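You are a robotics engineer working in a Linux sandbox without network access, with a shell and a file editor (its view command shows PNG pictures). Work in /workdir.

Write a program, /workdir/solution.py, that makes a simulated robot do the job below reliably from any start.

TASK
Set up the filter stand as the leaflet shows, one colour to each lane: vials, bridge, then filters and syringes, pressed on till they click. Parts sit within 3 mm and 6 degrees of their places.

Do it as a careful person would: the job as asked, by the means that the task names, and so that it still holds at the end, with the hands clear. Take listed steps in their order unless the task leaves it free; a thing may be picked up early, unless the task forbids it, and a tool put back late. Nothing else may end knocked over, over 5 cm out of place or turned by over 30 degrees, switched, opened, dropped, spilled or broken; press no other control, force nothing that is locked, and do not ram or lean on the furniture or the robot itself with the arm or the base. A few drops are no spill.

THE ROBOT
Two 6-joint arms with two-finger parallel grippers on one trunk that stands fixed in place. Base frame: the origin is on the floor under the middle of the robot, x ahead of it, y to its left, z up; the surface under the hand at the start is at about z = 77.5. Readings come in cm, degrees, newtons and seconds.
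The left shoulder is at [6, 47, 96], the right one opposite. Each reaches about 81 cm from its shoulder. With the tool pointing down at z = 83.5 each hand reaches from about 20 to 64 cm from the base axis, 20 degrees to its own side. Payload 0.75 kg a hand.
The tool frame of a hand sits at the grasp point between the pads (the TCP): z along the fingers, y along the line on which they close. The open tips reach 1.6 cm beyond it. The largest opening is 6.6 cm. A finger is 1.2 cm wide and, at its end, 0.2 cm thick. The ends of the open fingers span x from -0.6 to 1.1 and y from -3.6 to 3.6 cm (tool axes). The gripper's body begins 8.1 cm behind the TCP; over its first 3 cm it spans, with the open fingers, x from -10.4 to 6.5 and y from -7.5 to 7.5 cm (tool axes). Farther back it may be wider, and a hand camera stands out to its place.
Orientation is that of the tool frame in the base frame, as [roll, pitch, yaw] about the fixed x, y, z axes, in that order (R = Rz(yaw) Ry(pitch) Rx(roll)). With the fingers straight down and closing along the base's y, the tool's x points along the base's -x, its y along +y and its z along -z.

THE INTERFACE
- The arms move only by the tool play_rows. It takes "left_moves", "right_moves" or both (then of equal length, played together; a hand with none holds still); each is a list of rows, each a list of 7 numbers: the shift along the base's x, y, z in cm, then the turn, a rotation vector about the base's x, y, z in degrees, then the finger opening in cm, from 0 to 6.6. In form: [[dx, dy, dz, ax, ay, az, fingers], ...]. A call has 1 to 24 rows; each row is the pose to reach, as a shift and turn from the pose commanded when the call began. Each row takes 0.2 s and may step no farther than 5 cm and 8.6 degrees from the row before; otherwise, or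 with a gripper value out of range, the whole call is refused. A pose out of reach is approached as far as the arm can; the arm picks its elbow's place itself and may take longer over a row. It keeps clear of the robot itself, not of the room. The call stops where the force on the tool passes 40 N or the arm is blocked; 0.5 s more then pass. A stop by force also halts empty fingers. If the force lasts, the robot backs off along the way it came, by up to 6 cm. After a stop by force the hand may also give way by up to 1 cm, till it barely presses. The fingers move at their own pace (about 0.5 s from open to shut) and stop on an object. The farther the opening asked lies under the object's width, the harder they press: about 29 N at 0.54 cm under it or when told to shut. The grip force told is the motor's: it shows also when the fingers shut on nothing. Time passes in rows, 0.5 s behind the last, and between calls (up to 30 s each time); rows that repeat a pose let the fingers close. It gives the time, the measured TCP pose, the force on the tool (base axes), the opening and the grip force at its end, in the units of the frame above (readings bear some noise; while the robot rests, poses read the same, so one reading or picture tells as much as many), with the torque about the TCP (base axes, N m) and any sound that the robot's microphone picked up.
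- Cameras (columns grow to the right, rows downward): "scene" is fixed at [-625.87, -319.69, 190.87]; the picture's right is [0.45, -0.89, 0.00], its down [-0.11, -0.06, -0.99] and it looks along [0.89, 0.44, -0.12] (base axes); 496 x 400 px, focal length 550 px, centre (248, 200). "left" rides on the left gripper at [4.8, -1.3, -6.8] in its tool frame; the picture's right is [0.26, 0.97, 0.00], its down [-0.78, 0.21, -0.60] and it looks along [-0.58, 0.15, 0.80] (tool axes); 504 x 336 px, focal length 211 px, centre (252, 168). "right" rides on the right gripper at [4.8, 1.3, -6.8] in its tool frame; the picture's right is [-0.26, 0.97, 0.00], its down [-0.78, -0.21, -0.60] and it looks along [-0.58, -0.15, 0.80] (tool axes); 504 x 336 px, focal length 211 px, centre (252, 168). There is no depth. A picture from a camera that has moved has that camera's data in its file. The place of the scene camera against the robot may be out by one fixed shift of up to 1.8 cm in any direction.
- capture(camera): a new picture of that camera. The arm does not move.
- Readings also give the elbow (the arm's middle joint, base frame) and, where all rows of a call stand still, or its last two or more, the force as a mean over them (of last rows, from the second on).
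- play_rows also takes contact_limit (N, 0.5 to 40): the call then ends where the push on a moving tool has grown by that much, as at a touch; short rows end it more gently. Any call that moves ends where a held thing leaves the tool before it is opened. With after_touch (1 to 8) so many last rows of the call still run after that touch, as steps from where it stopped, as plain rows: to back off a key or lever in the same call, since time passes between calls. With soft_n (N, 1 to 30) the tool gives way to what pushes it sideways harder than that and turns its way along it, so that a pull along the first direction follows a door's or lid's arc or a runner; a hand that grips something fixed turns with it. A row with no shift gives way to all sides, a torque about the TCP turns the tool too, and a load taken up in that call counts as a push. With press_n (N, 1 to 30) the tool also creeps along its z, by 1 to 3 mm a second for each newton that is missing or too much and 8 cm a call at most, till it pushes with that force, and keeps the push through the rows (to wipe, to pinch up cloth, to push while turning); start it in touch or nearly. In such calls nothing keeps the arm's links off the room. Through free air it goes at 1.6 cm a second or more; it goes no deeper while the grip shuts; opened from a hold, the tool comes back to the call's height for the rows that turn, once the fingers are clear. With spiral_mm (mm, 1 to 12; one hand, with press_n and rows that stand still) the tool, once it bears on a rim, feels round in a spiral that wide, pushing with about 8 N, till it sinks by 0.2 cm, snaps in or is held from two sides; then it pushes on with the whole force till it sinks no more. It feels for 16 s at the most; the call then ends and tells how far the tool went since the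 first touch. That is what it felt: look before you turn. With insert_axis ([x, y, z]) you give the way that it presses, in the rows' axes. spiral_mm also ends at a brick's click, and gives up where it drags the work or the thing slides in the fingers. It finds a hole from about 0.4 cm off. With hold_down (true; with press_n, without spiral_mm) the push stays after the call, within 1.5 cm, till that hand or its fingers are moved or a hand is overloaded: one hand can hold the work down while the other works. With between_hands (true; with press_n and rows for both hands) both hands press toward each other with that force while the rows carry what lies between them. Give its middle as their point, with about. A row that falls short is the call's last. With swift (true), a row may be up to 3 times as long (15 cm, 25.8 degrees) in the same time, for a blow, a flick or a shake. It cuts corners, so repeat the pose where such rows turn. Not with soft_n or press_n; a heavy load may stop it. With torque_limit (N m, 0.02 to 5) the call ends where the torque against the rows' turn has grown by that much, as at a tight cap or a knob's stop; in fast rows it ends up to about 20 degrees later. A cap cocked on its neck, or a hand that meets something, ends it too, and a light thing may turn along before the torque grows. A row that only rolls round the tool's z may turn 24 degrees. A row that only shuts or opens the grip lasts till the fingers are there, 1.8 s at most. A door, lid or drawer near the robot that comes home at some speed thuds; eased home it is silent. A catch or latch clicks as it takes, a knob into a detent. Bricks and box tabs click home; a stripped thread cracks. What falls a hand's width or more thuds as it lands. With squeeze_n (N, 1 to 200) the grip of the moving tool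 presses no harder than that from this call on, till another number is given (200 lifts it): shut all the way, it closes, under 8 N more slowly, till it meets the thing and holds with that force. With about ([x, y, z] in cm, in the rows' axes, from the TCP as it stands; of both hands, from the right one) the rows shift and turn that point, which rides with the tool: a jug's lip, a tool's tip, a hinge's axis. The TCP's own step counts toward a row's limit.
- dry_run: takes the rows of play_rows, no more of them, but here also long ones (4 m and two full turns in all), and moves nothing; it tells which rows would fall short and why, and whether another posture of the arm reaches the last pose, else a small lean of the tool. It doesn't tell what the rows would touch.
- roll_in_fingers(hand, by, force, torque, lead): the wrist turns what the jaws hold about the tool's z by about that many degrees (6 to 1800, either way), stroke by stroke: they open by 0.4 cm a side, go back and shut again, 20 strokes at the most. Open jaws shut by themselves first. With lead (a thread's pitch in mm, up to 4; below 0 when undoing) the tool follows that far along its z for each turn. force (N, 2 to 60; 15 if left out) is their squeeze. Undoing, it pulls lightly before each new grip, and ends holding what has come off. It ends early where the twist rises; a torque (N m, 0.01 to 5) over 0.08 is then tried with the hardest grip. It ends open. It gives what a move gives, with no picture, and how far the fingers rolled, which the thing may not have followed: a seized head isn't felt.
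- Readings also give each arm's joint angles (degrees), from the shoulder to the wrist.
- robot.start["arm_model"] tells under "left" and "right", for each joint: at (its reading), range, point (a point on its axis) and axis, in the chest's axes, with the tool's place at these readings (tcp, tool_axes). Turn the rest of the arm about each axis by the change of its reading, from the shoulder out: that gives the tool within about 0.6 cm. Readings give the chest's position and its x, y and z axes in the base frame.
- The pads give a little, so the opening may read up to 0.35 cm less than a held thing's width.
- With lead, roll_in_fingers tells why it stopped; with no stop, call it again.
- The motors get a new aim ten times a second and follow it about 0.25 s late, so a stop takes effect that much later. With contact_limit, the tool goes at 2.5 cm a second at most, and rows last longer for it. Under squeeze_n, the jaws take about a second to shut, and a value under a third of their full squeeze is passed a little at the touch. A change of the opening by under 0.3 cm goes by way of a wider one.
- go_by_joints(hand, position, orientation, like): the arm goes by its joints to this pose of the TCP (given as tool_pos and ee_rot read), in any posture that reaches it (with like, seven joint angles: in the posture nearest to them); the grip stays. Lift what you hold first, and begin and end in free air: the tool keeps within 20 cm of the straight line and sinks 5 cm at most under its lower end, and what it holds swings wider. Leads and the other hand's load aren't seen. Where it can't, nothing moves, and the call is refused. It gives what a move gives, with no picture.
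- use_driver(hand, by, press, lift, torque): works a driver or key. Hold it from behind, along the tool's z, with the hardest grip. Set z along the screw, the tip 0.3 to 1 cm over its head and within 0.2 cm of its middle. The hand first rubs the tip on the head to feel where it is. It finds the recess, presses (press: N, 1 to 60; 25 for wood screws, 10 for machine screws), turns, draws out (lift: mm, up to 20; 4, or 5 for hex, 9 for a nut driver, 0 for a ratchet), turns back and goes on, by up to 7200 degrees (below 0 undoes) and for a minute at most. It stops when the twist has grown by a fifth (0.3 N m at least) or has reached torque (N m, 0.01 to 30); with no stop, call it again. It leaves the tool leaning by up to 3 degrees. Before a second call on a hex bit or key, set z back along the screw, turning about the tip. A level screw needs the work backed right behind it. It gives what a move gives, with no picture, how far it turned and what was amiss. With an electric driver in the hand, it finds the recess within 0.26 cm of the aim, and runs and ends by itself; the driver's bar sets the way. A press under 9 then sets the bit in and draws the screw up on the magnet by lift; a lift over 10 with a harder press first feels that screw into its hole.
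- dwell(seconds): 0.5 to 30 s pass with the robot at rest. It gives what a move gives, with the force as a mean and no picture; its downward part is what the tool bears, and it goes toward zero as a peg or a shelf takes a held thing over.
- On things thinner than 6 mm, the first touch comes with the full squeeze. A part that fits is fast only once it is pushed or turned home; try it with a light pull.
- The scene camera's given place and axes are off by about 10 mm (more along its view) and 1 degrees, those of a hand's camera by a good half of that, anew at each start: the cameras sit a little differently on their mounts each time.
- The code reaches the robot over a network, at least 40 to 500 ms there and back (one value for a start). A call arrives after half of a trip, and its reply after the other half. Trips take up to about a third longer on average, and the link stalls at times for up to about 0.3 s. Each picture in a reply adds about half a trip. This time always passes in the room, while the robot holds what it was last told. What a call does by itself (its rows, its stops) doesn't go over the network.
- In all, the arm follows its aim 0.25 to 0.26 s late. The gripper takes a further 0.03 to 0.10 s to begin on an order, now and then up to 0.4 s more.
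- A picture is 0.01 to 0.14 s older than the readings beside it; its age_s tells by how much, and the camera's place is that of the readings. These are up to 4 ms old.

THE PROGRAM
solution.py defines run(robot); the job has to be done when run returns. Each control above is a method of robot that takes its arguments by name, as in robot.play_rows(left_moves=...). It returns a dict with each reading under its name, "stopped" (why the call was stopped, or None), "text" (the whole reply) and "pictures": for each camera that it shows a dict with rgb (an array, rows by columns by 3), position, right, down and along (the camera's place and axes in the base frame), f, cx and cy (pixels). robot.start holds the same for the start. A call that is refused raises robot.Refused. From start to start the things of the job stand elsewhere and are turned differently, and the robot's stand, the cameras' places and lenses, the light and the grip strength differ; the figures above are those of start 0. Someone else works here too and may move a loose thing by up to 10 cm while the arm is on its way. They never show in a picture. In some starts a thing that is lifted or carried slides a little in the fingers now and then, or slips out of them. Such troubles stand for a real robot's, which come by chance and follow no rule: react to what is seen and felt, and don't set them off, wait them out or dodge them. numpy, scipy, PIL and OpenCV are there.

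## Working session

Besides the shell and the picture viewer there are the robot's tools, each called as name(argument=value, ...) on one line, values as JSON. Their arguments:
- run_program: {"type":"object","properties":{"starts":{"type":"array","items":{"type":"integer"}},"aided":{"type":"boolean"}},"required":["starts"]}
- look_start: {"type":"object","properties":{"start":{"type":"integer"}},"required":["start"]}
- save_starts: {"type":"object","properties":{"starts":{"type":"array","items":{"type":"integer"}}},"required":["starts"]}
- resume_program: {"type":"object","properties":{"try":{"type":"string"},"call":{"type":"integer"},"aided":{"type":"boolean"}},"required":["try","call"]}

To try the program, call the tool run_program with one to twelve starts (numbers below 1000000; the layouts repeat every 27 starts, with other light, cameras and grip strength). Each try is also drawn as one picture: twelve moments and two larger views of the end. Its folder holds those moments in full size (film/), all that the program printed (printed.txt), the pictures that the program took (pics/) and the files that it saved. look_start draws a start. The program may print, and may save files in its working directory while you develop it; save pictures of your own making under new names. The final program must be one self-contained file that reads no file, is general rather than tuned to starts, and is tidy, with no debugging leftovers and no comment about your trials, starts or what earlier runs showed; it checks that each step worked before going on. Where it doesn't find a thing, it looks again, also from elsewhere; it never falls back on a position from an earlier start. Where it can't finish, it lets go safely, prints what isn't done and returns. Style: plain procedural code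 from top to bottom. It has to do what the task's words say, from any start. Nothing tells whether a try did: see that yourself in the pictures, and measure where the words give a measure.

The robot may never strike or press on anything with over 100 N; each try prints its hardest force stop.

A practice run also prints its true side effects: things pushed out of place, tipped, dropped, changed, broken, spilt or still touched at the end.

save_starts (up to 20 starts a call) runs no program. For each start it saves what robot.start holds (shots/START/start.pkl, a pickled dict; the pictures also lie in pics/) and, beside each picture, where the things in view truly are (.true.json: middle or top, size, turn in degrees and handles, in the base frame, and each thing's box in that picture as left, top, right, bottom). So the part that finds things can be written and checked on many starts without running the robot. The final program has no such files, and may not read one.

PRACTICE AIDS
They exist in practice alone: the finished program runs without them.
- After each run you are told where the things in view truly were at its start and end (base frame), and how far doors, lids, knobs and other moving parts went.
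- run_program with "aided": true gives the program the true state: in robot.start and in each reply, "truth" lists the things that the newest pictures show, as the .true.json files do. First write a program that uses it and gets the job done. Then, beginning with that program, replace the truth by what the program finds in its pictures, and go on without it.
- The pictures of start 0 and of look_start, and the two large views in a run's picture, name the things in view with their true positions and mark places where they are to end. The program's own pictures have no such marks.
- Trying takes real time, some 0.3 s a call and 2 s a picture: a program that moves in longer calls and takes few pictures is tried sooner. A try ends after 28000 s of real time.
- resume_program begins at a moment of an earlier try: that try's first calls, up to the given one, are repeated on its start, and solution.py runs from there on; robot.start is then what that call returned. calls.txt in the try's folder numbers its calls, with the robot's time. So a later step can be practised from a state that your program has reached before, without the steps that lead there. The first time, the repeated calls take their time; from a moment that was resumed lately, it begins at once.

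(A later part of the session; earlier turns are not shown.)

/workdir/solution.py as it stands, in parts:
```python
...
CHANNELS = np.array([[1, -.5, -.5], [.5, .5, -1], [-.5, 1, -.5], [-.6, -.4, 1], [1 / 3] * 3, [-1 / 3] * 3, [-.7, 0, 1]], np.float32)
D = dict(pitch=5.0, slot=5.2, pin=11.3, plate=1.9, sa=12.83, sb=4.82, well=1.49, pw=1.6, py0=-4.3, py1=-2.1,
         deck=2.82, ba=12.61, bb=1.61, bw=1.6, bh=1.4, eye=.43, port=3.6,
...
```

run_program(starts=[243,244,246,248,250,253,256,258,260,261,262,263], aided=true)

```text
start 243: the program ran to its end; ended at 375 s after 232 calls; force stops 0; side effects: none; picture: runs/054_start243/film.png
truly, at the start (base frame, cm): filter stand middle [59.4, 15.6, 82.5], turned 9.0 degrees; port bridge middle [27.5, 21.3, 79.3], turned 100.0 degrees; collecting vial middle [28.6, 42.9, 80.3], turned 114.0 degrees; collecting vial middle [36.0, 28.6, 80.3], turned -139.0 degrees; collecting vial middle [50.9, 30.3, 80.3], turned -89.0 degrees; collecting vial middle [31.6, 52.0, 80.3], turned -123.0 degrees; disc filter middle [32.7, -4.7, 79.9], turned -69.0 degrees; sample syringe middle [47.1, -16.1, 84.4], turned -112.0 degrees; disc filter middle [36.3, -14.4, 79.9], turned -69.0 degrees; sample syringe middle [49.1, -11.3, 84.4], turned -112.0 degrees; disc filter middle [30.9, 0.2, 79.9], turned -69.0 degrees; sample syringe middle [52.9, -1.6, 84.4], turned -112.0 degrees; disc filter middle [34.5, -9.5, 79.9], turned -69.0 degrees; sample syringe middle [51.0, -6.5, 84.4], turned -112.0 degrees; filter block middle [33.6, -7.1, 78.5], turned -69.0 degrees; syringe block middle [50.0, -8.9, 79.9], turned -112.0 degrees
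truly, at the end (base frame, cm): filter stand middle [59.4, 15.6, 82.5], turned 9.0 degrees; port bridge middle [59.5, 15.6, 86.4], turned 9.0 degrees; collecting vial middle [52.0, 14.3, 81.0], turned -104.0 degrees; collecting vial middle [57.0, 15.2, 81.0], turned 50.0 degrees; collecting vial middle [61.9, 15.9, 81.0], turned 13.0 degrees; collecting vial middle [66.8, 16.7, 81.0], turned -37.0 degrees; disc filter middle [32.7, -4.7, 79.9], turned -69.0 degrees; sample syringe middle [47.1, -16.1, 84.4], turned -112.0 degrees; disc filter middle [36.3, -14.4, 79.9], turned -69.0 degrees; sample syringe middle [49.1, -11.3, 84.4], turned -112.0 degrees; disc filter middle [30.9, 0.2, 79.9], turned -69.0 degrees; sample syringe middle [52.9, -1.6, 84.4], turned -112.0 degrees; disc filter middle [34.5, -9.5, 79.9], turned -69.0 degrees; sample syringe middle [51.0, -6.5, 84.4], turned -112.0 degrees; monitor middle [49.4, -41.6, 95.5], turned -102.0 degrees; filter block middle [33.6, -7.1, 78.5], turned -69.0 degrees
Not fitted: red filter, yellow filter, green filter, blue filter, red syringe, yellow syringe, green syringe, blue syringe
calls 233 cpu 24 heard []

start 244: the program ran to its end; ended at 398 s after 241 calls; force stops 0; side effects: none; picture: runs/054_start244/film.png
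truly, at the start (base frame, cm): filter stand middle [52.9, -1.4, 82.5], turned -89.0 degrees; port bridge middle [40.9, -3.4, 79.3], turned 91.0 degrees; collecting vial middle [65.3, -8.8, 80.3], turned 138.0 degrees; collecting vial middle [37.9, 39.5, 80.3], turned 170.0 degrees; collecting vial middle [63.8, 10.1, 80.3], turned -159.0 degrees; collecting vial middle [34.5, 2.4, 80.3], turned 142.0 degrees; disc filter middle [42.2, -28.1, 79.9], turned -109.0 degrees; sample syringe middle [53.7, -37.3, 84.4], turned -117.0 degrees; disc filter middle [38.9, -37.9, 79.9], turned -109.0 degrees; sample syringe middle [56.1, -32.6, 84.4], turned -117.0 degrees; disc filter middle [43.8, -23.2, 79.9], turned -109.0 degrees; sample syringe middle [60.8, -23.4, 84.4], turned -117.0 degrees; disc filter middle [40.5, -33.0, 79.9], turned -109.0 degrees; sample syringe middle [58.5, -28.0, 84.4], turned -117.0 degrees; filter block middle [41.4, -30.6, 78.5], turned -109.0 degrees; syringe block middle [57.3, -30.3, 79.9], turned -117.0 degrees
truly, at the end (base frame, cm): filter stand middle [52.9, -1.4, 82.5], turned -89.0 degrees; port bridge middle [52.9, -1.4, 86.4], turned -89.0 degrees; collecting vial middle [52.7, 6.1, 81.0], turned 150.0 degrees; collecting vial middle [52.9, 1.1, 81.0], turned 7.0 degrees; collecting vial middle [53.0, -3.8, 81.0], turned -123.0 degrees; collecting vial middle [53.1, -8.9, 81.0], turned 170.0 degrees; disc filter middle [42.2, -28.1, 79.9], turned -109.0 degrees; sample syringe middle [53.7, -37.3, 84.4], turned -117.0 degrees; disc filter middle [38.9, -37.9, 79.9], turned -109.0 degrees; sample syringe middle [56.1, -32.6, 84.4], turned -117.0 degrees; disc filter middle [43.8, -23.2, 79.9], turned -109.0 degrees;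 sample syringe middle [60.8, -23.4, 84.4], turned -117.0 degrees; disc filter middle [40.5, -33.0, 79.9], turned -109.0 degrees; sample syringe middle [58.5, -28.0, 84.4], turned -117.0 degrees; filter block middle [41.4, -30.6, 78.5], turned -109.0 degrees; vial tray middle [49.0, 27.0, 78.1], turned -90.0 degrees
Not fitted: red filter, yellow filter, green filter, blue filter, red syringe, yellow syringe, green syringe, blue syringe
calls 242 cpu 33 heard []

start 246: the program ran to its end; ended at 403 s after 237 calls; force stops 0; side effects: none; picture: runs/054_start246/film.png
truly, at the start (base frame, cm): filter stand middle [45.8, 24.5, 82.5], turned -111.0 degrees; port bridge middle [29.1, 36.9, 79.3], turned 105.0 degrees; collecting vial middle [45.0, 63.1, 80.3], turned -80.0 degrees; collecting vial middle [60.3, 33.6, 80.3], turned -176.0 degrees; collecting vial middle [45.7, 43.4, 80.3], turned 140.0 degrees; collecting vial middle [63.3, 17.3, 80.3], turned 72.0 degrees; disc filter middle [34.2, -1.8, 79.9], turned -63.0 degrees; sample syringe middle [50.3, -12.1, 84.4], turned -108.0 degrees; disc filter middle [38.9, -11.0, 79.9], turned -63.0 degrees; sample syringe middle [51.9, -7.2, 84.4], turned -108.0 degrees; disc filter middle [31.9, 2.9, 79.9], turned -63.0 degrees; sample syringe middle [55.1, 2.7, 84.4], turned -108.0 degrees; disc filter middle [36.6, -6.4, 79.9], turned -63.0 degrees; sample syringe middle [53.5, -2.2, 84.4], turned -108.0 degrees; filter block middle [35.4, -4.1, 78.5], turned -63.0 degrees; syringe block middle [52.7, -4.7, 79.9], turned -108.0 degrees
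truly, at the end (base frame, cm): filter stand middle [45.8, 24.5, 82.5], turned -111.0 degrees; port bridge middle [45.7, 24.4, 86.4], turned -111.0 degrees; collecting vial middle [43.2, 17.4, 81.0], turned -34.0 degrees; disc filter middle [34.2, -1.8, 79.9], turned -63.0 degrees; sample syringe middle [50.3, -12.1, 84.4], turned -108.0 degrees; disc filter middle [38.9, -11.0, 79.9], turned -63.0 degrees; sample syringe middle [51.9, -7.2, 84.4], turned -108.0 degrees; disc filter middle [31.9, 2.9, 79.9], turned -63.0 degrees; sample syringe middle [55.1, 2.7, 84.4], turned -108.0 degrees; disc filter middle [36.6, -6.4, 79.9], turned -63.0 degrees; sample syringe middle [53.5, -2.2, 84.4], turned -108.0 degrees; monitor middle [49.4, -41.6, 95.5], turned -102.0 degrees; filter block middle [35.4, -4.1, 78.5], turned -63.0 degrees; vial tray middle [44.0, 52.0, 78.1], turned -90.0 degrees
Not fitted: red filter, yellow filter, green filter, blue filter, red syringe, yellow syringe, green syringe, blue syringe
calls 238 cpu 23 heard []

start 248: the program ran to its end; ended at 542 s after 294 calls; force stops 0; side effects: none; picture: runs/054_start248/film.png
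truly, at the start (base frame, cm): filter stand middle [45.5, -2.0, 82.5], turned -97.0 degrees; port bridge middle [32.3, -7.4, 79.3], turned -90.0 degrees; collecting vial middle [56.7, 24.0, 80.3], turned -174.0 degrees; collecting vial middle [34.7, 14.3, 80.3], turned -115.0 degrees; disc filter middle [37.8, -32.5, 79.9], turned -127.0 degrees; disc filter middle [31.6, -40.9, 79.9], turned -127.0 degrees; sample syringe middle [53.0, -40.7, 84.4], turned -97.0 degrees; disc filter middle [40.9, -28.4, 79.9], turned -127.0 degrees; sample syringe middle [54.3, -30.4, 84.4], turned -97.0 degrees; disc filter middle [34.7, -36.7, 79.9], turned -127.0 degrees; sample syringe middle [53.6, -35.5, 84.4], turned -97.0 degrees; filter block middle [36.2, -34.6, 78.5], turned -127.0 degrees; vial tray middle [44.0, 22.0, 78.1], turned -90.0 degrees; syringe block middle [53.3, -38.1, 79.9], turned -97.0 degrees; filter leaflet middle [76.2, 5.6, 90.8], turned -83.0 degrees; monitor middle [49.4, -71.6, 95.5], turned -102.0 degrees
truly, at the end (base frame, cm): filter stand middle [45.5, -2.0, 82.5], turned -97.0 degrees; port bridge middle [45.5, -2.0, 86.4], turned -97.0 degrees; collecting vial middle [44.5, -9.5, 81.0], turned -103.0 degrees; disc filter middle [37.8, -32.5, 79.9], turned -127.0 degrees; sample syringe middle [52.3, -45.8, 84.4], turned -97.0 degrees; disc filter middle [31.6, -40.9, 79.9], turned -127.0 degrees; disc filter middle [40.9, -28.4, 79.9], turned -127.0 degrees; disc filter middle [34.7, -36.7, 79.9], turned -127.0 degrees; filter block middle [36.2, -34.6, 78.5], turned -127.0 degrees; vial tray middle [44.0, 22.0, 78.1], turned -90.0 degrees; syringe block middle [53.3, -38.1, 79.9], turned -97.0 degrees
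Not fitted: red filter, yellow filter, green filter, blue filter, red syringe, yellow syringe, green syringe, blue syringe
calls 295 cpu 108 heard []

start 250: the program ran to its end; ended at 563 s after 283 calls; force stops 0; side effects: none; picture: runs/054_start250/film.png
truly, at the start (base frame, cm): filter stand middle [55.0, 3.0, 82.5], turned 128.0 degrees; port bridge middle [39.7, -0.5, 79.3], turned -90.0 degrees; collecting vial middle [57.9, 30.6, 80.7], turned -50.0 degrees; collecting vial middle [32.6, 13.0, 80.3], turned -165.0 degrees; collecting vial middle [31.7, 21.6, 80.3], turned -139.0 degrees; collecting vial middle [40.1, 32.7, 80.3], turned 46.0 degrees; disc filter middle [39.3, -27.7, 79.9], turned -72.0 degrees; sample syringe middle [71.7, -35.6, 84.4], turned -64.0 degrees; disc filter middle [42.5, -37.6, 79.9], turned -72.0 degrees; sample syringe middle [69.4, -30.9, 84.4], turned -64.0 degrees; disc filter middle [37.7, -22.8, 79.9], turned -72.0 degrees; sample syringe middle [65.0, -21.5, 84.4], turned -64.0 degrees; disc filter middle [40.9, -32.7, 79.9], turned -72.0 degrees; sample syringe middle [67.2, -26.2, 84.4], turned -64.0 degrees; filter block middle [40.1, -30.2, 78.5], turned -72.0 degrees; vial tray middle [54.3, 27.6, 78.1], turned -109.0 degrees
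truly, at the end (base frame, cm): filter stand middle [55.0, 3.0, 82.5], turned 128.0 degrees; port bridge middle [55.0, 3.0, 86.4], turned 128.0 degrees; collecting vial middle [59.6, -2.9, 81.0], turned 2.0 degrees; collecting vial middle [56.5, 1.1, 81.0], turned -41.0 degrees; collecting vial middle [53.5, 4.9, 81.0], turned -6.0 degrees; collecting vial middle [50.4, 9.0, 81.0], turned 146.0 degrees; disc filter middle [39.3, -27.7, 79.9], turned -72.0 degrees; sample syringe middle [71.7, -35.6, 84.4], turned -64.0 degrees; disc filter middle [42.5, -37.6, 79.9], turned -72.0 degrees; sample syringe middle [69.4, -30.9, 84.4], turned -64.0 degrees; disc filter middle [37.7, -22.8, 79.9], turned -72.0 degrees; sample syringe middle [65.0, -21.5, 84.4], turned -64.0 degrees; disc filter middle [40.9, -32.7, 79.9], turned -72.0 degrees; sample syringe middle [67.2, -26.2, 84.4], turned -64.0 degrees; filter block middle [40.1, -30.2, 78.5], turned -72.0 degrees
Not fitted: red filter, yellow filter, green filter, blue filter, red syringe, yellow syringe, green syringe, blue syringe
calls 284 cpu 113 heard ['thud']

start 253: the program ran to its end; ended at 354 s after 224 calls; force stops 0; side effects: none; picture: runs/054_start253/film.png
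truly, at the start (base frame, cm): filter stand middle [45.9, 26.4, 82.5], turned -93.0 degrees; port bridge middle [32.2, 15.9, 79.3], turned 92.0 degrees; collecting vial middle [29.0, 54.8, 80.3], turned 176.0 degrees; collecting vial middle [58.3, 29.8, 80.3], turned -114.0 degrees; collecting vial middle [55.6, 44.9, 80.3], turned 108.0 degrees; collecting vial middle [49.2, 64.0, 80.3], turned 57.0 degrees; disc filter middle [41.8, -3.1, 79.9], turned -102.0 degrees; sample syringe middle [55.6, -16.1, 84.4], turned -79.0 degrees; disc filter middle [39.7, -13.3, 79.9], turned -102.0 degrees; disc filter middle [42.9, 2.0, 79.9], turned -102.0 degrees; disc filter middle [40.8, -8.2, 79.9], turned -102.0 degrees; monitor middle [49.4, -41.6, 95.5], turned -102.0 degrees; filter block middle [41.3, -5.7, 78.5], turned -102.0 degrees
truly, at the end (base frame, cm): filter stand middle [45.9, 26.4, 82.5], turned -93.0 degrees; port bridge middle [45.9, 26.4, 86.4], turned -93.0 degrees; disc filter middle [41.8, -3.1, 79.9], turned -102.0 degrees; sample syringe middle [55.6, -16.1, 84.4], turned -79.0 degrees; disc filter middle [39.7, -13.3, 79.9], turned -102.0 degrees; sample syringe middle [54.6, -11.0, 84.4], turned -79.0 degrees; disc filter middle [42.9, 2.0, 79.9], turned -102.0 degrees; sample syringe middle [52.7, -0.8, 84.4], turned -79.0 degrees; disc filter middle [40.8, -8.2, 79.9], turned -102.0 degrees; sample syringe middle [53.7, -5.9, 84.4], turned -79.0 degrees; monitor middle [49.4, -41.6, 95.5], turned -102.0 degrees; vial tray middle [44.0, 52.0, 78.1], turned -90.0 degrees; filter block middle [41.3, -5.7, 78.5], turned -102.0 degrees
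Not fitted: red filter, yellow filter, green filter, blue filter, red syringe, yellow syringe, green syringe, blue syringe
calls 225 cpu 23 heard []

start 256: the program ran to its end; ended at 387 s after 253 calls; force stops 0; side effects: none; picture: runs/054_start256/film.png
truly, at the start (base frame, cm): filter stand middle [51.4, 1.8, 82.5], turned 97.0 degrees; port bridge middle [38.2, -12.5, 79.3], turned 79.0 degrees; collecting vial middle [39.7, 12.9, 80.3], turned -41.0 degrees; collecting vial middle [49.6, 31.4, 80.3], turned 148.0 degrees; collecting vial middle [54.8, 18.6, 80.3], turned 82.0 degrees; collecting vial middle [63.2, 33.4, 80.7], turned 64.0 degrees; disc filter middle [49.1, -24.6, 79.9], turned -95.0 degrees; sample syringe middle [61.2, -31.5, 84.4], turned -120.0 degrees; disc filter middle [48.3, -34.9, 79.9], turned -95.0 degrees; sample syringe middle [63.8, -27.0, 84.4], turned -120.0 degrees; disc filter middle [49.6, -19.4, 79.9], turned -95.0 degrees; sample syringe middle [69.0, -18.0, 84.4], turned -120.0 degrees; disc filter middle [48.7, -29.7, 79.9], turned -95.0 degrees; sample syringe middle [66.4, -22.5, 84.4], turned -120.0 degrees; filter block middle [48.9, -27.2, 78.5], turned -95.0 degrees; syringe block middle [65.1, -24.7, 79.9], turned -120.0 degrees
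truly, at the end (base frame, cm): filter stand middle [51.4, 1.8, 82.5], turned 97.0 degrees; port bridge middle [51.5, 1.8, 86.4], turned 97.0 degrees; collecting vial middle [52.4, -5.6, 81.0], turned -12.0 degrees; collecting vial middle [51.7, -0.6, 81.0], turned -116.0 degrees; collecting vial middle [51.2, 4.3, 81.0], turned 62.0 degrees; collecting vial middle [50.6, 9.3, 81.0], turned -3.0 degrees; disc filter middle [49.1, -24.6, 79.9], turned -95.0 degrees; disc filter middle [48.3, -34.9, 79.9], turned -95.0 degrees; disc filter middle [49.6, -19.4, 79.9], turned -95.0 degrees; sample syringe middle [69.0, -18.0, 84.4], turned -120.0 degrees; sample syringe middle [66.4, -22.5, 84.4], turned -120.0 degrees; filter block middle [48.9, -27.2, 78.5], turned -95.0 degrees
Not fitted: red filter, yellow filter, green filter, blue filter, red syringe, yellow syringe, green syringe, blue syringe
calls 254 cpu 32 heard ['thud']

start 258: the program ran to its end; ended at 636 s after 333 calls; force stops 0; side effects: none; picture: runs/054_start258/film.png
truly, at the start (base frame, cm): filter stand middle [57.1, -2.7, 82.5], turned 70.0 degrees; port bridge middle [40.0, 3.0, 79.3], turned 77.0 degrees; collecting vial middle [54.1, 16.3, 80.3], turned 119.0 degrees; collecting vial middle [32.3, 26.0, 80.3], turned -14.0 degrees; collecting vial middle [31.2, 33.0, 80.3], turned 81.0 degrees; collecting vial middle [31.3, 14.1, 80.3], turned -179.0 degrees; disc filter middle [42.8, -27.6, 79.9], turned -95.0 degrees; sample syringe middle [60.1, -38.7, 84.4], turned -84.0 degrees; disc filter middle [41.8, -38.0, 79.9], turned -95.0 degrees; sample syringe middle [59.6, -33.5, 84.4], turned -84.0 degrees; disc filter middle [43.3, -22.4, 79.9],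 turned -95.0 degrees; sample syringe middle [58.5, -23.2, 84.4], turned -84.0 degrees; disc filter middle [42.3, -32.8, 79.9], turned -95.0 degrees; sample syringe middle [59.0, -28.4, 84.4], turned -84.0 degrees; filter block middle [42.5, -30.2, 78.5], turned -95.0 degrees; syringe block middle [59.3, -30.9, 79.9], turned -84.0 degrees
truly, at the end (base frame, cm): filter stand middle [56.8, -2.8, 82.5], turned 69.0 degrees; port bridge middle [56.8, -2.8, 86.4], turned 69.0 degrees; collecting vial middle [54.1, -9.8, 81.0], turned 121.0 degrees; collecting vial middle [55.9, -5.1, 81.0], turned -109.0 degrees; collecting vial middle [57.7, -0.5, 81.0], turned -175.0 degrees; collecting vial middle [59.6, 4.2, 81.0], turned 126.0 degrees; disc filter middle [42.8, -27.6, 79.9], turned -95.0 degrees; disc filter middle [41.8, -38.0, 79.9], turned -95.0 degrees; disc filter middle [43.3, -22.4, 79.9], turned -95.0 degrees; sample syringe middle [58.6, -23.3, 84.4], turned -83.0 degrees; disc filter middle [42.3, -32.8, 79.9], turned -95.0 degrees; filter block middle [42.5, -30.2, 78.5], turned -95.0 degrees; vial tray middle [49.0, 27.0, 78.1], turned -90.0 degrees
Not fitted: red filter, yellow filter, green filter, blue filter, red syringe, yellow syringe, green syringe, blue syringe
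calls 334 cpu 135 heard []

start 260: the program ran to its end; ended at 604 s after 327 calls; force stops 0; side effects: none; picture: runs/054_start260/film.png
truly, at the start (base frame, cm): filter stand middle [49.9, 22.7, 82.5], turned 93.0 degrees; port bridge middle [35.7, 23.3, 79.3], turned -81.0 degrees; collecting vial middle [27.7, 36.4, 80.3], turned -50.0 degrees; collecting vial middle [62.9, 16.7, 80.3], turned 13.0 degrees; collecting vial middle [39.9, 42.7, 80.3], turned -43.0 degrees; collecting vial middle [48.0, 54.6, 80.7], turned -86.0 degrees; disc filter middle [36.7, -6.1, 79.9], turned -83.0 degrees; sample syringe middle [58.1, -14.0, 84.4], turned -61.0 degrees; disc filter middle [37.9, -16.5, 79.9], turned -83.0 degrees; sample syringe middle [55.6, -9.5, 84.4], turned -61.0 degrees; disc filter middle [36.0, -1.0, 79.9], turned -83.0 degrees; sample syringe middle [50.4, -0.4, 84.4], turned -61.0 degrees; disc filter middle [37.3, -11.3, 79.9], turned -83.0 degrees; sample syringe middle [53.0, -4.9, 84.4], turned -61.0 degrees; filter block middle [37.0, -8.7, 78.5], turned -83.0 degrees; syringe block middle [54.3, -7.2, 79.9], turned -61.0 degrees
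truly, at the end (base frame, cm): filter stand middle [49.8, 22.7, 82.5], turned 93.0 degrees; port bridge middle [49.8, 22.6, 86.4], turned 93.0 degrees; collecting vial middle [50.3, 15.1, 81.0], turned 159.0 degrees; collecting vial middle [50.0, 20.1, 81.0], turned -105.0 degrees; disc filter middle [36.7, -6.1, 79.9], turned -83.0 degrees; sample syringe middle [58.1, -14.0, 84.4], turned -61.0 degrees; disc filter middle [37.9, -16.5, 79.9], turned -83.0 degrees; sample syringe middle [55.6, -9.5, 84.4], turned -61.0 degrees; disc filter middle [36.0, -1.0, 79.9], turned -83.0 degrees; sample syringe middle [50.4, -0.4, 84.4], turned -61.0 degrees; disc filter middle [37.3, -11.3, 79.9], turned -83.0 degrees; sample syringe middle [53.0, -4.9, 84.4], turned -61.0 degrees; monitor middle [49.4, -41.6, 95.5], turned -102.0 degrees; filter block middle [37.0, -8.7, 78.5], turned -83.0 degrees
Not fitted: red filter, yellow filter, green filter, blue filter, red syringe, yellow syringe, green syringe, blue syringe
calls 328 cpu 111 heard []

start 261: the program ran to its end; ended at 393 s after 214 calls; force stops 0; side effects: none; picture: runs/054_start261/film.png
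truly, at the start (base frame, cm): filter stand middle [43.9, 25.9, 82.5], turned -85.0 degrees; port bridge middle [31.9, 40.4, 79.3], turned -90.0 degrees; collecting vial middle [57.4, 22.6, 80.3], turned -86.0 degrees; collecting vial middle [55.8, 31.2, 80.3], turned 34.0 degrees; collecting vial middle [32.0, 19.5, 80.3], turned -45.0 degrees; collecting vial middle [61.2, 33.5, 80.3], turned -75.0 degrees; disc filter middle [33.4, -5.3, 79.9], turned -73.0 degrees; sample syringe middle [53.2, -11.8, 84.4], turned -70.0 degrees; disc filter middle [36.4, -15.3, 79.9], turned -73.0 degrees; sample syringe middle [51.3, -6.9, 84.4], turned -70.0 degrees; disc filter middle [31.8, -0.3, 79.9], turned -73.0 degrees; disc filter middle [34.9, -10.3, 79.9], turned -73.0 degrees; sample syringe middle [49.5, -2.0, 84.4], turned -70.0 degrees; filter block middle [34.1, -7.8, 78.5], turned -73.0 degrees; syringe block middle [50.4, -4.5, 79.9], turned -70.0 degrees; monitor middle [49.4, -41.6, 95.5], turned -102.0 degrees
truly, at the end (base frame, cm): filter stand middle [43.9, 25.9, 82.5], turned -85.0 degrees; port bridge middle [43.9, 25.9, 86.4], turned -84.0 degrees; disc filter middle [33.4, -5.3, 79.9], turned -73.0 degrees; sample syringe middle [53.2, -11.8, 84.4], turned -70.0 degrees; disc filter middle [36.4, -15.3, 79.9], turned -73.0 degrees; sample syringe middle [51.3, -6.9, 84.4], turned -70.0 degrees; sample syringe middle [47.7, 2.8, 84.4], turned -70.0 degrees; disc filter middle [34.9, -10.3, 79.9], turned -73.0 degrees; sample syringe middle [49.5, -2.0, 84.4], turned -70.0 degrees; monitor middle [49.4, -41.6, 95.5], turned -102.0 degrees; filter block middle [34.1, -7.8, 78.5], turned -73.0 degrees; vial tray middle [44.0, 52.0, 78.1], turned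 -90.0 degrees
Not fitted: red filter, yellow filter, green filter, blue filter, red syringe, yellow syringe, green syringe, blue syringe
calls 215 cpu 25 heard []

start 262: the program ran to its end; ended at 417 s after 248 calls; force stops 0; side effects: none; picture: runs/054_start262/film.png
truly, at the start (base frame, cm): filter stand middle [52.4, -5.6, 82.5], turned 97.0 degrees; port bridge middle [40.2, -3.9, 79.3], turned 78.0 degrees; collecting vial middle [65.0, 1.7, 80.3], turned -98.0 degrees; collecting vial middle [35.3, 12.3, 80.3], turned -163.0 degrees; collecting vial middle [37.3, 18.2, 80.3], turned 40.0 degrees; collecting vial middle [61.0, 13.3, 80.3], turned -93.0 degrees; disc filter middle [42.1, -36.2, 79.9], turned -97.0 degrees; sample syringe middle [54.5, -43.7, 84.4], turned -121.0 degrees; disc filter middle [40.8, -46.5, 79.9], turned -97.0 degrees; sample syringe middle [57.2, -39.2, 84.4], turned -121.0 degrees; disc filter middle [42.8, -31.0, 79.9], turned -97.0 degrees; sample syringe middle [62.5, -30.3, 84.4], turned -121.0 degrees; disc filter middle [41.4, -41.4, 79.9], turned -97.0 degrees; sample syringe middle [59.8, -34.8, 84.4], turned -121.0 degrees; filter block middle [41.8, -38.8, 78.5], turned -97.0 degrees; vial tray middle [49.0, 22.0, 78.1], turned -90.0 degrees
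truly, at the end (base frame, cm): filter stand middle [52.4, -5.6, 82.5], turned 97.0 degrees; port bridge middle [52.4, -5.6, 86.4], turned 97.0 degrees; collecting vial middle [53.3, -13.0, 81.0], turned -172.0 degrees; collecting vial middle [52.7, -8.0, 81.0], turned 147.0 degrees; collecting vial middle [52.2, -3.1, 81.0], turned -106.0 degrees; collecting vial middle [51.5, 1.9, 81.0], turned -127.0 degrees; disc filter middle [42.1, -36.2, 79.9], turned -97.0 degrees; sample syringe middle [54.5, -43.7, 84.4], turned -121.0 degrees; disc filter middle [40.8, -46.5, 79.9], turned -97.0 degrees; disc filter middle [42.8, -31.0, 79.9], turned -97.0 degrees; disc filter middle [41.4, -41.4, 79.9], turned -97.0 degrees; filter block middle [41.8, -38.8, 78.5], turned -97.0 degrees; vial tray middle [49.0, 22.0, 78.1], turned -90.0 degrees
Not fitted: red filter, yellow filter, green filter, blue filter, red syringe, yellow syringe, green syringe, blue syringe
calls 249 cpu 62 heard []

start 263: the program ran to its end; ended at 345 s after 231 calls; force stops 0; side effects: none; picture: runs/054_start263/film.png
truly, at the start (base frame, cm): filter stand middle [41.9, -5.3, 82.5], turned -98.0 degrees; sample syringe middle [54.9, -46.6, 84.4], turned -63.0 degrees; sample syringe middle [52.6, -41.9, 84.4], turned -63.0 degrees; disc filter middle [32.5, -32.8, 79.9], turned -114.0 degrees; sample syringe middle [47.8, -32.7, 84.4], turned -63.0 degrees; sample syringe middle [50.2, -37.3, 84.4], turned -63.0 degrees; filter block middle [29.4, -39.9, 78.5], turned -114.0 degrees; syringe block middle [51.4, -39.6, 79.9], turned -63.0 degrees; monitor middle [49.4, -76.6, 95.5], turned -102.0 degrees
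truly, at the end (base frame, cm): filter stand middle [41.9, -5.3, 82.5], turned -98.0 degrees; port bridge middle [41.9, -5.3, 86.4], turned -98.0 degrees; collecting vial middle [42.9, 2.1, 81.0], turned -48.0 degrees; collecting vial middle [42.3, -2.8, 81.0], turned -177.0 degrees; collecting vial middle [41.6, -7.8, 81.0], turned -47.0 degrees; collecting vial middle [41.0, -12.7, 81.0], turned 152.0 degrees; disc filter middle [30.5, -37.6, 79.9], turned -114.0 degrees; sample syringe middle [54.9, -46.6, 84.4], turned -63.0 degrees; disc filter middle [26.3, -47.1, 79.9], turned -114.0 degrees; disc filter middle [32.5, -32.8, 79.9], turned -114.0 degrees; disc filter middle [28.4, -42.3, 79.9], turned -114.0 degrees; filter block middle [29.4, -39.9, 78.5], turned -114.0 degrees; vial tray middle [44.0, 17.0, 78.1], turned -90.0 degrees; syringe block middle [51.4, -39.6, 79.9], turned -63.0 degrees
Not fitted: red filter, yellow filter, green filter, blue filter, red syringe, yellow syringe, green syringe, blue syringe
calls 232 cpu 22 heard []
```

```bash
cd /workdir && rm -rf dev/src_054 && cp -r src dev/src_054 && cat src/c_fit.py && ./mk.sh final && python3 - <<'E'
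import ast,re,builtins
s=open('solution.py').read(); t=ast.parse(s)
top={}
for n in t.body:
    if isinstance(n,ast.FunctionDef): top[n.name]=n
    elif isinstance(n,ast.Assign):
        for x in ast.walk(n.targets[0]):
            if isinstance(x,ast.Name): top.setdefault(x.id,n)
used=[x.id for x in ast.walk(t) if isinstance(x,ast.Name) and isinstance(x.ctx,ast.Load)]
print('unused',[k for k in top if k not in used])
for f in t.body:
    if isinstance(f,ast.FunctionDef):
        st={x.id for x in ast.walk(f) if isinstance(x,ast.Name) and isinstance(x.ctx,ast.Store)}|{a.arg for x in ast.walk(f) if isinstance(x,ast.arguments) for a in x.args}|{x.name for x in ast.walk(f) if isinstance(x,ast.FunctionDef) and x is not f}
        ld={x.id for x in ast.walk(f) if isinstance(x,ast.Name) and isinstance(x.ctx,ast.Load)}
        sh=[k for k in st if k in top or hasattr(builtins,k) and k!='_']; un=[k for k in st if k not in ld and k!='_']
        if sh or un: print(f.name,'shadows',sh,'unused',un)
print('D unused',[k for k in re.findall(r'(\w+)=',s[s.index('D = dict'):s.index('LANES =')]) if "D['%s']"%k not in s])
print([(i+1,len(l)) for i,l in enumerate(s.split('\n')) if len(l)>130]); print([i+1 for i,l in enumerate(s.split('\n')) if l!=l.rstrip()])
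print(sum(len(l)>120 for l in s.split('\n')), len(s.split('\n')))
E
```

```text
# ---------------------------------------------------------------- fitting shapes to pictures

EDGE_BIAS, FAINTEST = .15, 3.5


def project(Y, lens):
    return Y[:, :2] / np.maximum(Y[:, 2:], .3) * lens[0] + lens[1:]


def in_picture(u, depth, margin=4):
    return (depth > 1) & (u[:, 0] > margin) & (u[:, 0] < 503 - margin) & (u[:, 1] > margin) & (u[:, 1] < 335 - margin)


def edge_normals(edges, t, R, lens):
    P, T, I = (v @ R.T for v in edges[:3])
    P = P + t
    u = project(P, lens)
    along, inward = project(P + .01 * T, lens) - u, project(P + .01 * I, lens) - u
    n = np.c_[along[:, 1], -along[:, 0]]
    n /= np.linalg.norm(n, axis=1, keepdims=True) + 1e-12
    return P, u, n * -np.sign((n * inward).sum(1))[:, None]


def step_across(plane, u, n):
    """By how much a one-channel picture is higher at u + n than at u - n."""
    ahead, behind = (cv2.remap(plane, at.astype(np.float32), None, cv2.INTER_LINEAR, borderMode=cv2.BORDER_REPLICATE)
                     for at in (u + n, u - n))
    return ahead - behind


def peak(values, weights):
    """Where each row has its weighted maximum, between the samples, and how high that is."""
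    j = np.argmax((values * weights)[:, 1:-1], 1) + 1
    k = np.arange(len(j))
    a, b, c = values[k, j - 1], values[k, j], values[k, j + 1]
    height = np.where((b >= a) & (b >= c) & (weights[k, j] > 0), b, 0)
    return j + np.clip(.5 * (a - c) / np.minimum(a - 2 * b + c, -1e-6), -1, 1), height


def edge_offsets(img, u, n, channel, width):
    """How far out along each normal the feature's edge lies (px), by its colour and by its light, and its strength."""
    s = np.arange(-width - 3, width + 3.01, .5)
    at = (u[:, None] + n[:, None] * s[None, :, None]).astype(np.float32)
    across = np.c_[-n[:, 1], n[:, 0]].astype(np.float32)
    profile = sum(cv2.remap(img, at[..., 0] + k * across[:, :1], at[..., 1] + k * across[:, 1:], cv2.INTER_CUBIC,
                            borderMode=cv2.BORDER_REPLICATE) for k in (-.7, 0, .7)) / 3
    coded, linear = (v[:, :-4] + 2 * v[:, 1:-3] - 2 * v[:, 3:-1] - v[:, 4:] for v in (profile / 4, profile ** 2))
    s = s[2:-2]
    drop = np.einsum('nsk,nk->ns', coded, CHANNELS[channel]) + .25 * (channel < BRIGHT)[:, None] * abs(coded.mean(2))
    inside = np.argmax(profile[:, :-4] @ CHANNELS[:BRIGHT].T, 2)
    allowed = (abs(s) <= width + .01) & ((inside == channel[:, None]) | (channel >= BRIGHT)[:, None])
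    j, strength = peak(drop, np.exp(-.5 * (s / (width + .5)) ** 2) * allowed)
    near = abs(np.arange(len(s)) - j[:, None]) <= 2.5
    step = (linear * near[..., None]).sum(1)
    exact, height = peak(np.einsum('nsk,nk->ns', linear, step), near)
    return s[0] + .5 * j, s[0] + .5 * np.where(height > 0, exact, j), strength


def pose_gap(a, b):
    """The shift (cm) and turn (degrees) from pose a to pose b, in a's axes."""
    return np.r_[(b[0] - a[0]) @ a[1], np.degrees(cv2.Rodrigues(a[1].T @ b[1])[0].ravel())]


def nudge(a, d):
    return a[0] + a[1] @ d[:3], a[1] @ turn(d[3:])


def compose(a, b):
    return a[0] + a[1] @ b[0], a[1] @ b[1]


def placed(points, pose):
    return points @ pose[1].T + pose[0]


def invert(a):
    return -a[0] @ a[1], a[1].T


def carry(b):
    """How a nudge of a pose shows in the pose b that rides on it."""
    A = np.zeros((6, 6))
    A[:3, :3] = A[3:, 3:] = b[1].T
    A[:3, 3:] = b[1].T @ np.radians(np.cross(EYE, b[0]).T)
    return A


def edge_slopes(edges, rel, lens):
    """Where edge samples show, their outward normals, and how far a nudge of the pose moves them out (px)."""
    P, u, n = edge_normals(edges, *rel, lens)
    z = np.maximum(P[:, 2:], .3)
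    g = (np.c_[n, -(n * P[:, :2]).sum(1, keepdims=True) / z] * lens[0] / z) @ rel[1]
    return u, n, np.c_[g, np.radians(np.cross(edges[0], g))], in_picture(u, P[:, 2])


def fit(pic, edges_at, rel, cov, width, prior=None):
    """Moves the pose rel (thing in camera) till the edges lie on the picture's. Gives None if too little shows."""
    prior = rel if prior is None else prior
    firm = np.linalg.inv(cov)
    widths = np.r_[np.geomspace(width, 1.5, int(2.5 + 2.5 * np.log(width))), 1.5]
    for step, width in enumerate(widths):
        if step in (0, len(widths) // 2):
            edges = edges_at(rel)
            if len(edges[0]) < 12:
                return None
        u, n, J, seen = edge_slopes(edges, rel, pic['lens'])
        rough, off, strength = edge_offsets(pic['img'], u, n, edges[3], width)
        w = (seen & (strength > FAINTEST)) / (1 + (off / (.3 * width)) ** 2) ** 2 / max(.45, .3 * width) ** 2
        J = np.c_[J, edges[3][:, None] == np.arange(len(CHANNELS))]
        A, b = J.T @ (J * w[:, None]), J.T @ (w * off)
        bias = A[:6, 6:] / (np.diag(A)[6:] + EDGE_BIAS ** -2)
        info, pull = A[:6, :6] - bias @ A[6:, :6], b[:6] - bias @ b[6:]
        last = rel
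        rel = nudge(rel, np.linalg.solve(info + firm, pull - firm @ pose_gap(prior, rel)))
    if seen.sum() < 12:
        return None
    good = seen & (strength > FAINTEST) & (abs(rough) < max(1, .05 * pic['lens'][0] / norm(rel[0])))
    tinted = seen & (edges[3] < BRIGHT)
    return dict(rel=rel, at=last, info=info, pull=pull, count=int(good.sum()), share=good.sum() / seen.sum(),
                tinted=int(tinted.sum()), match=good[tinted if tinted.sum() > 8 else seen].mean())
unused []
jacobian shadows [] unused ['R']
friction shadows [] unused ['axes']
between shadows ['gaps'] unused []
levers shadows [] unused ['p', 'R']
picture shadows [] unused ['n']
room_along shadows ['run'] unused []
deliver shadows [] unused ['cost']
D unused ['port', 'f2']
[(122, 132), (182, 138), (978, 137), (1010, 133), (1070, 134), (1125, 136), (1200, 134), (1261, 135), (1385, 131), (1455, 140)]
[165]
40 1959
```

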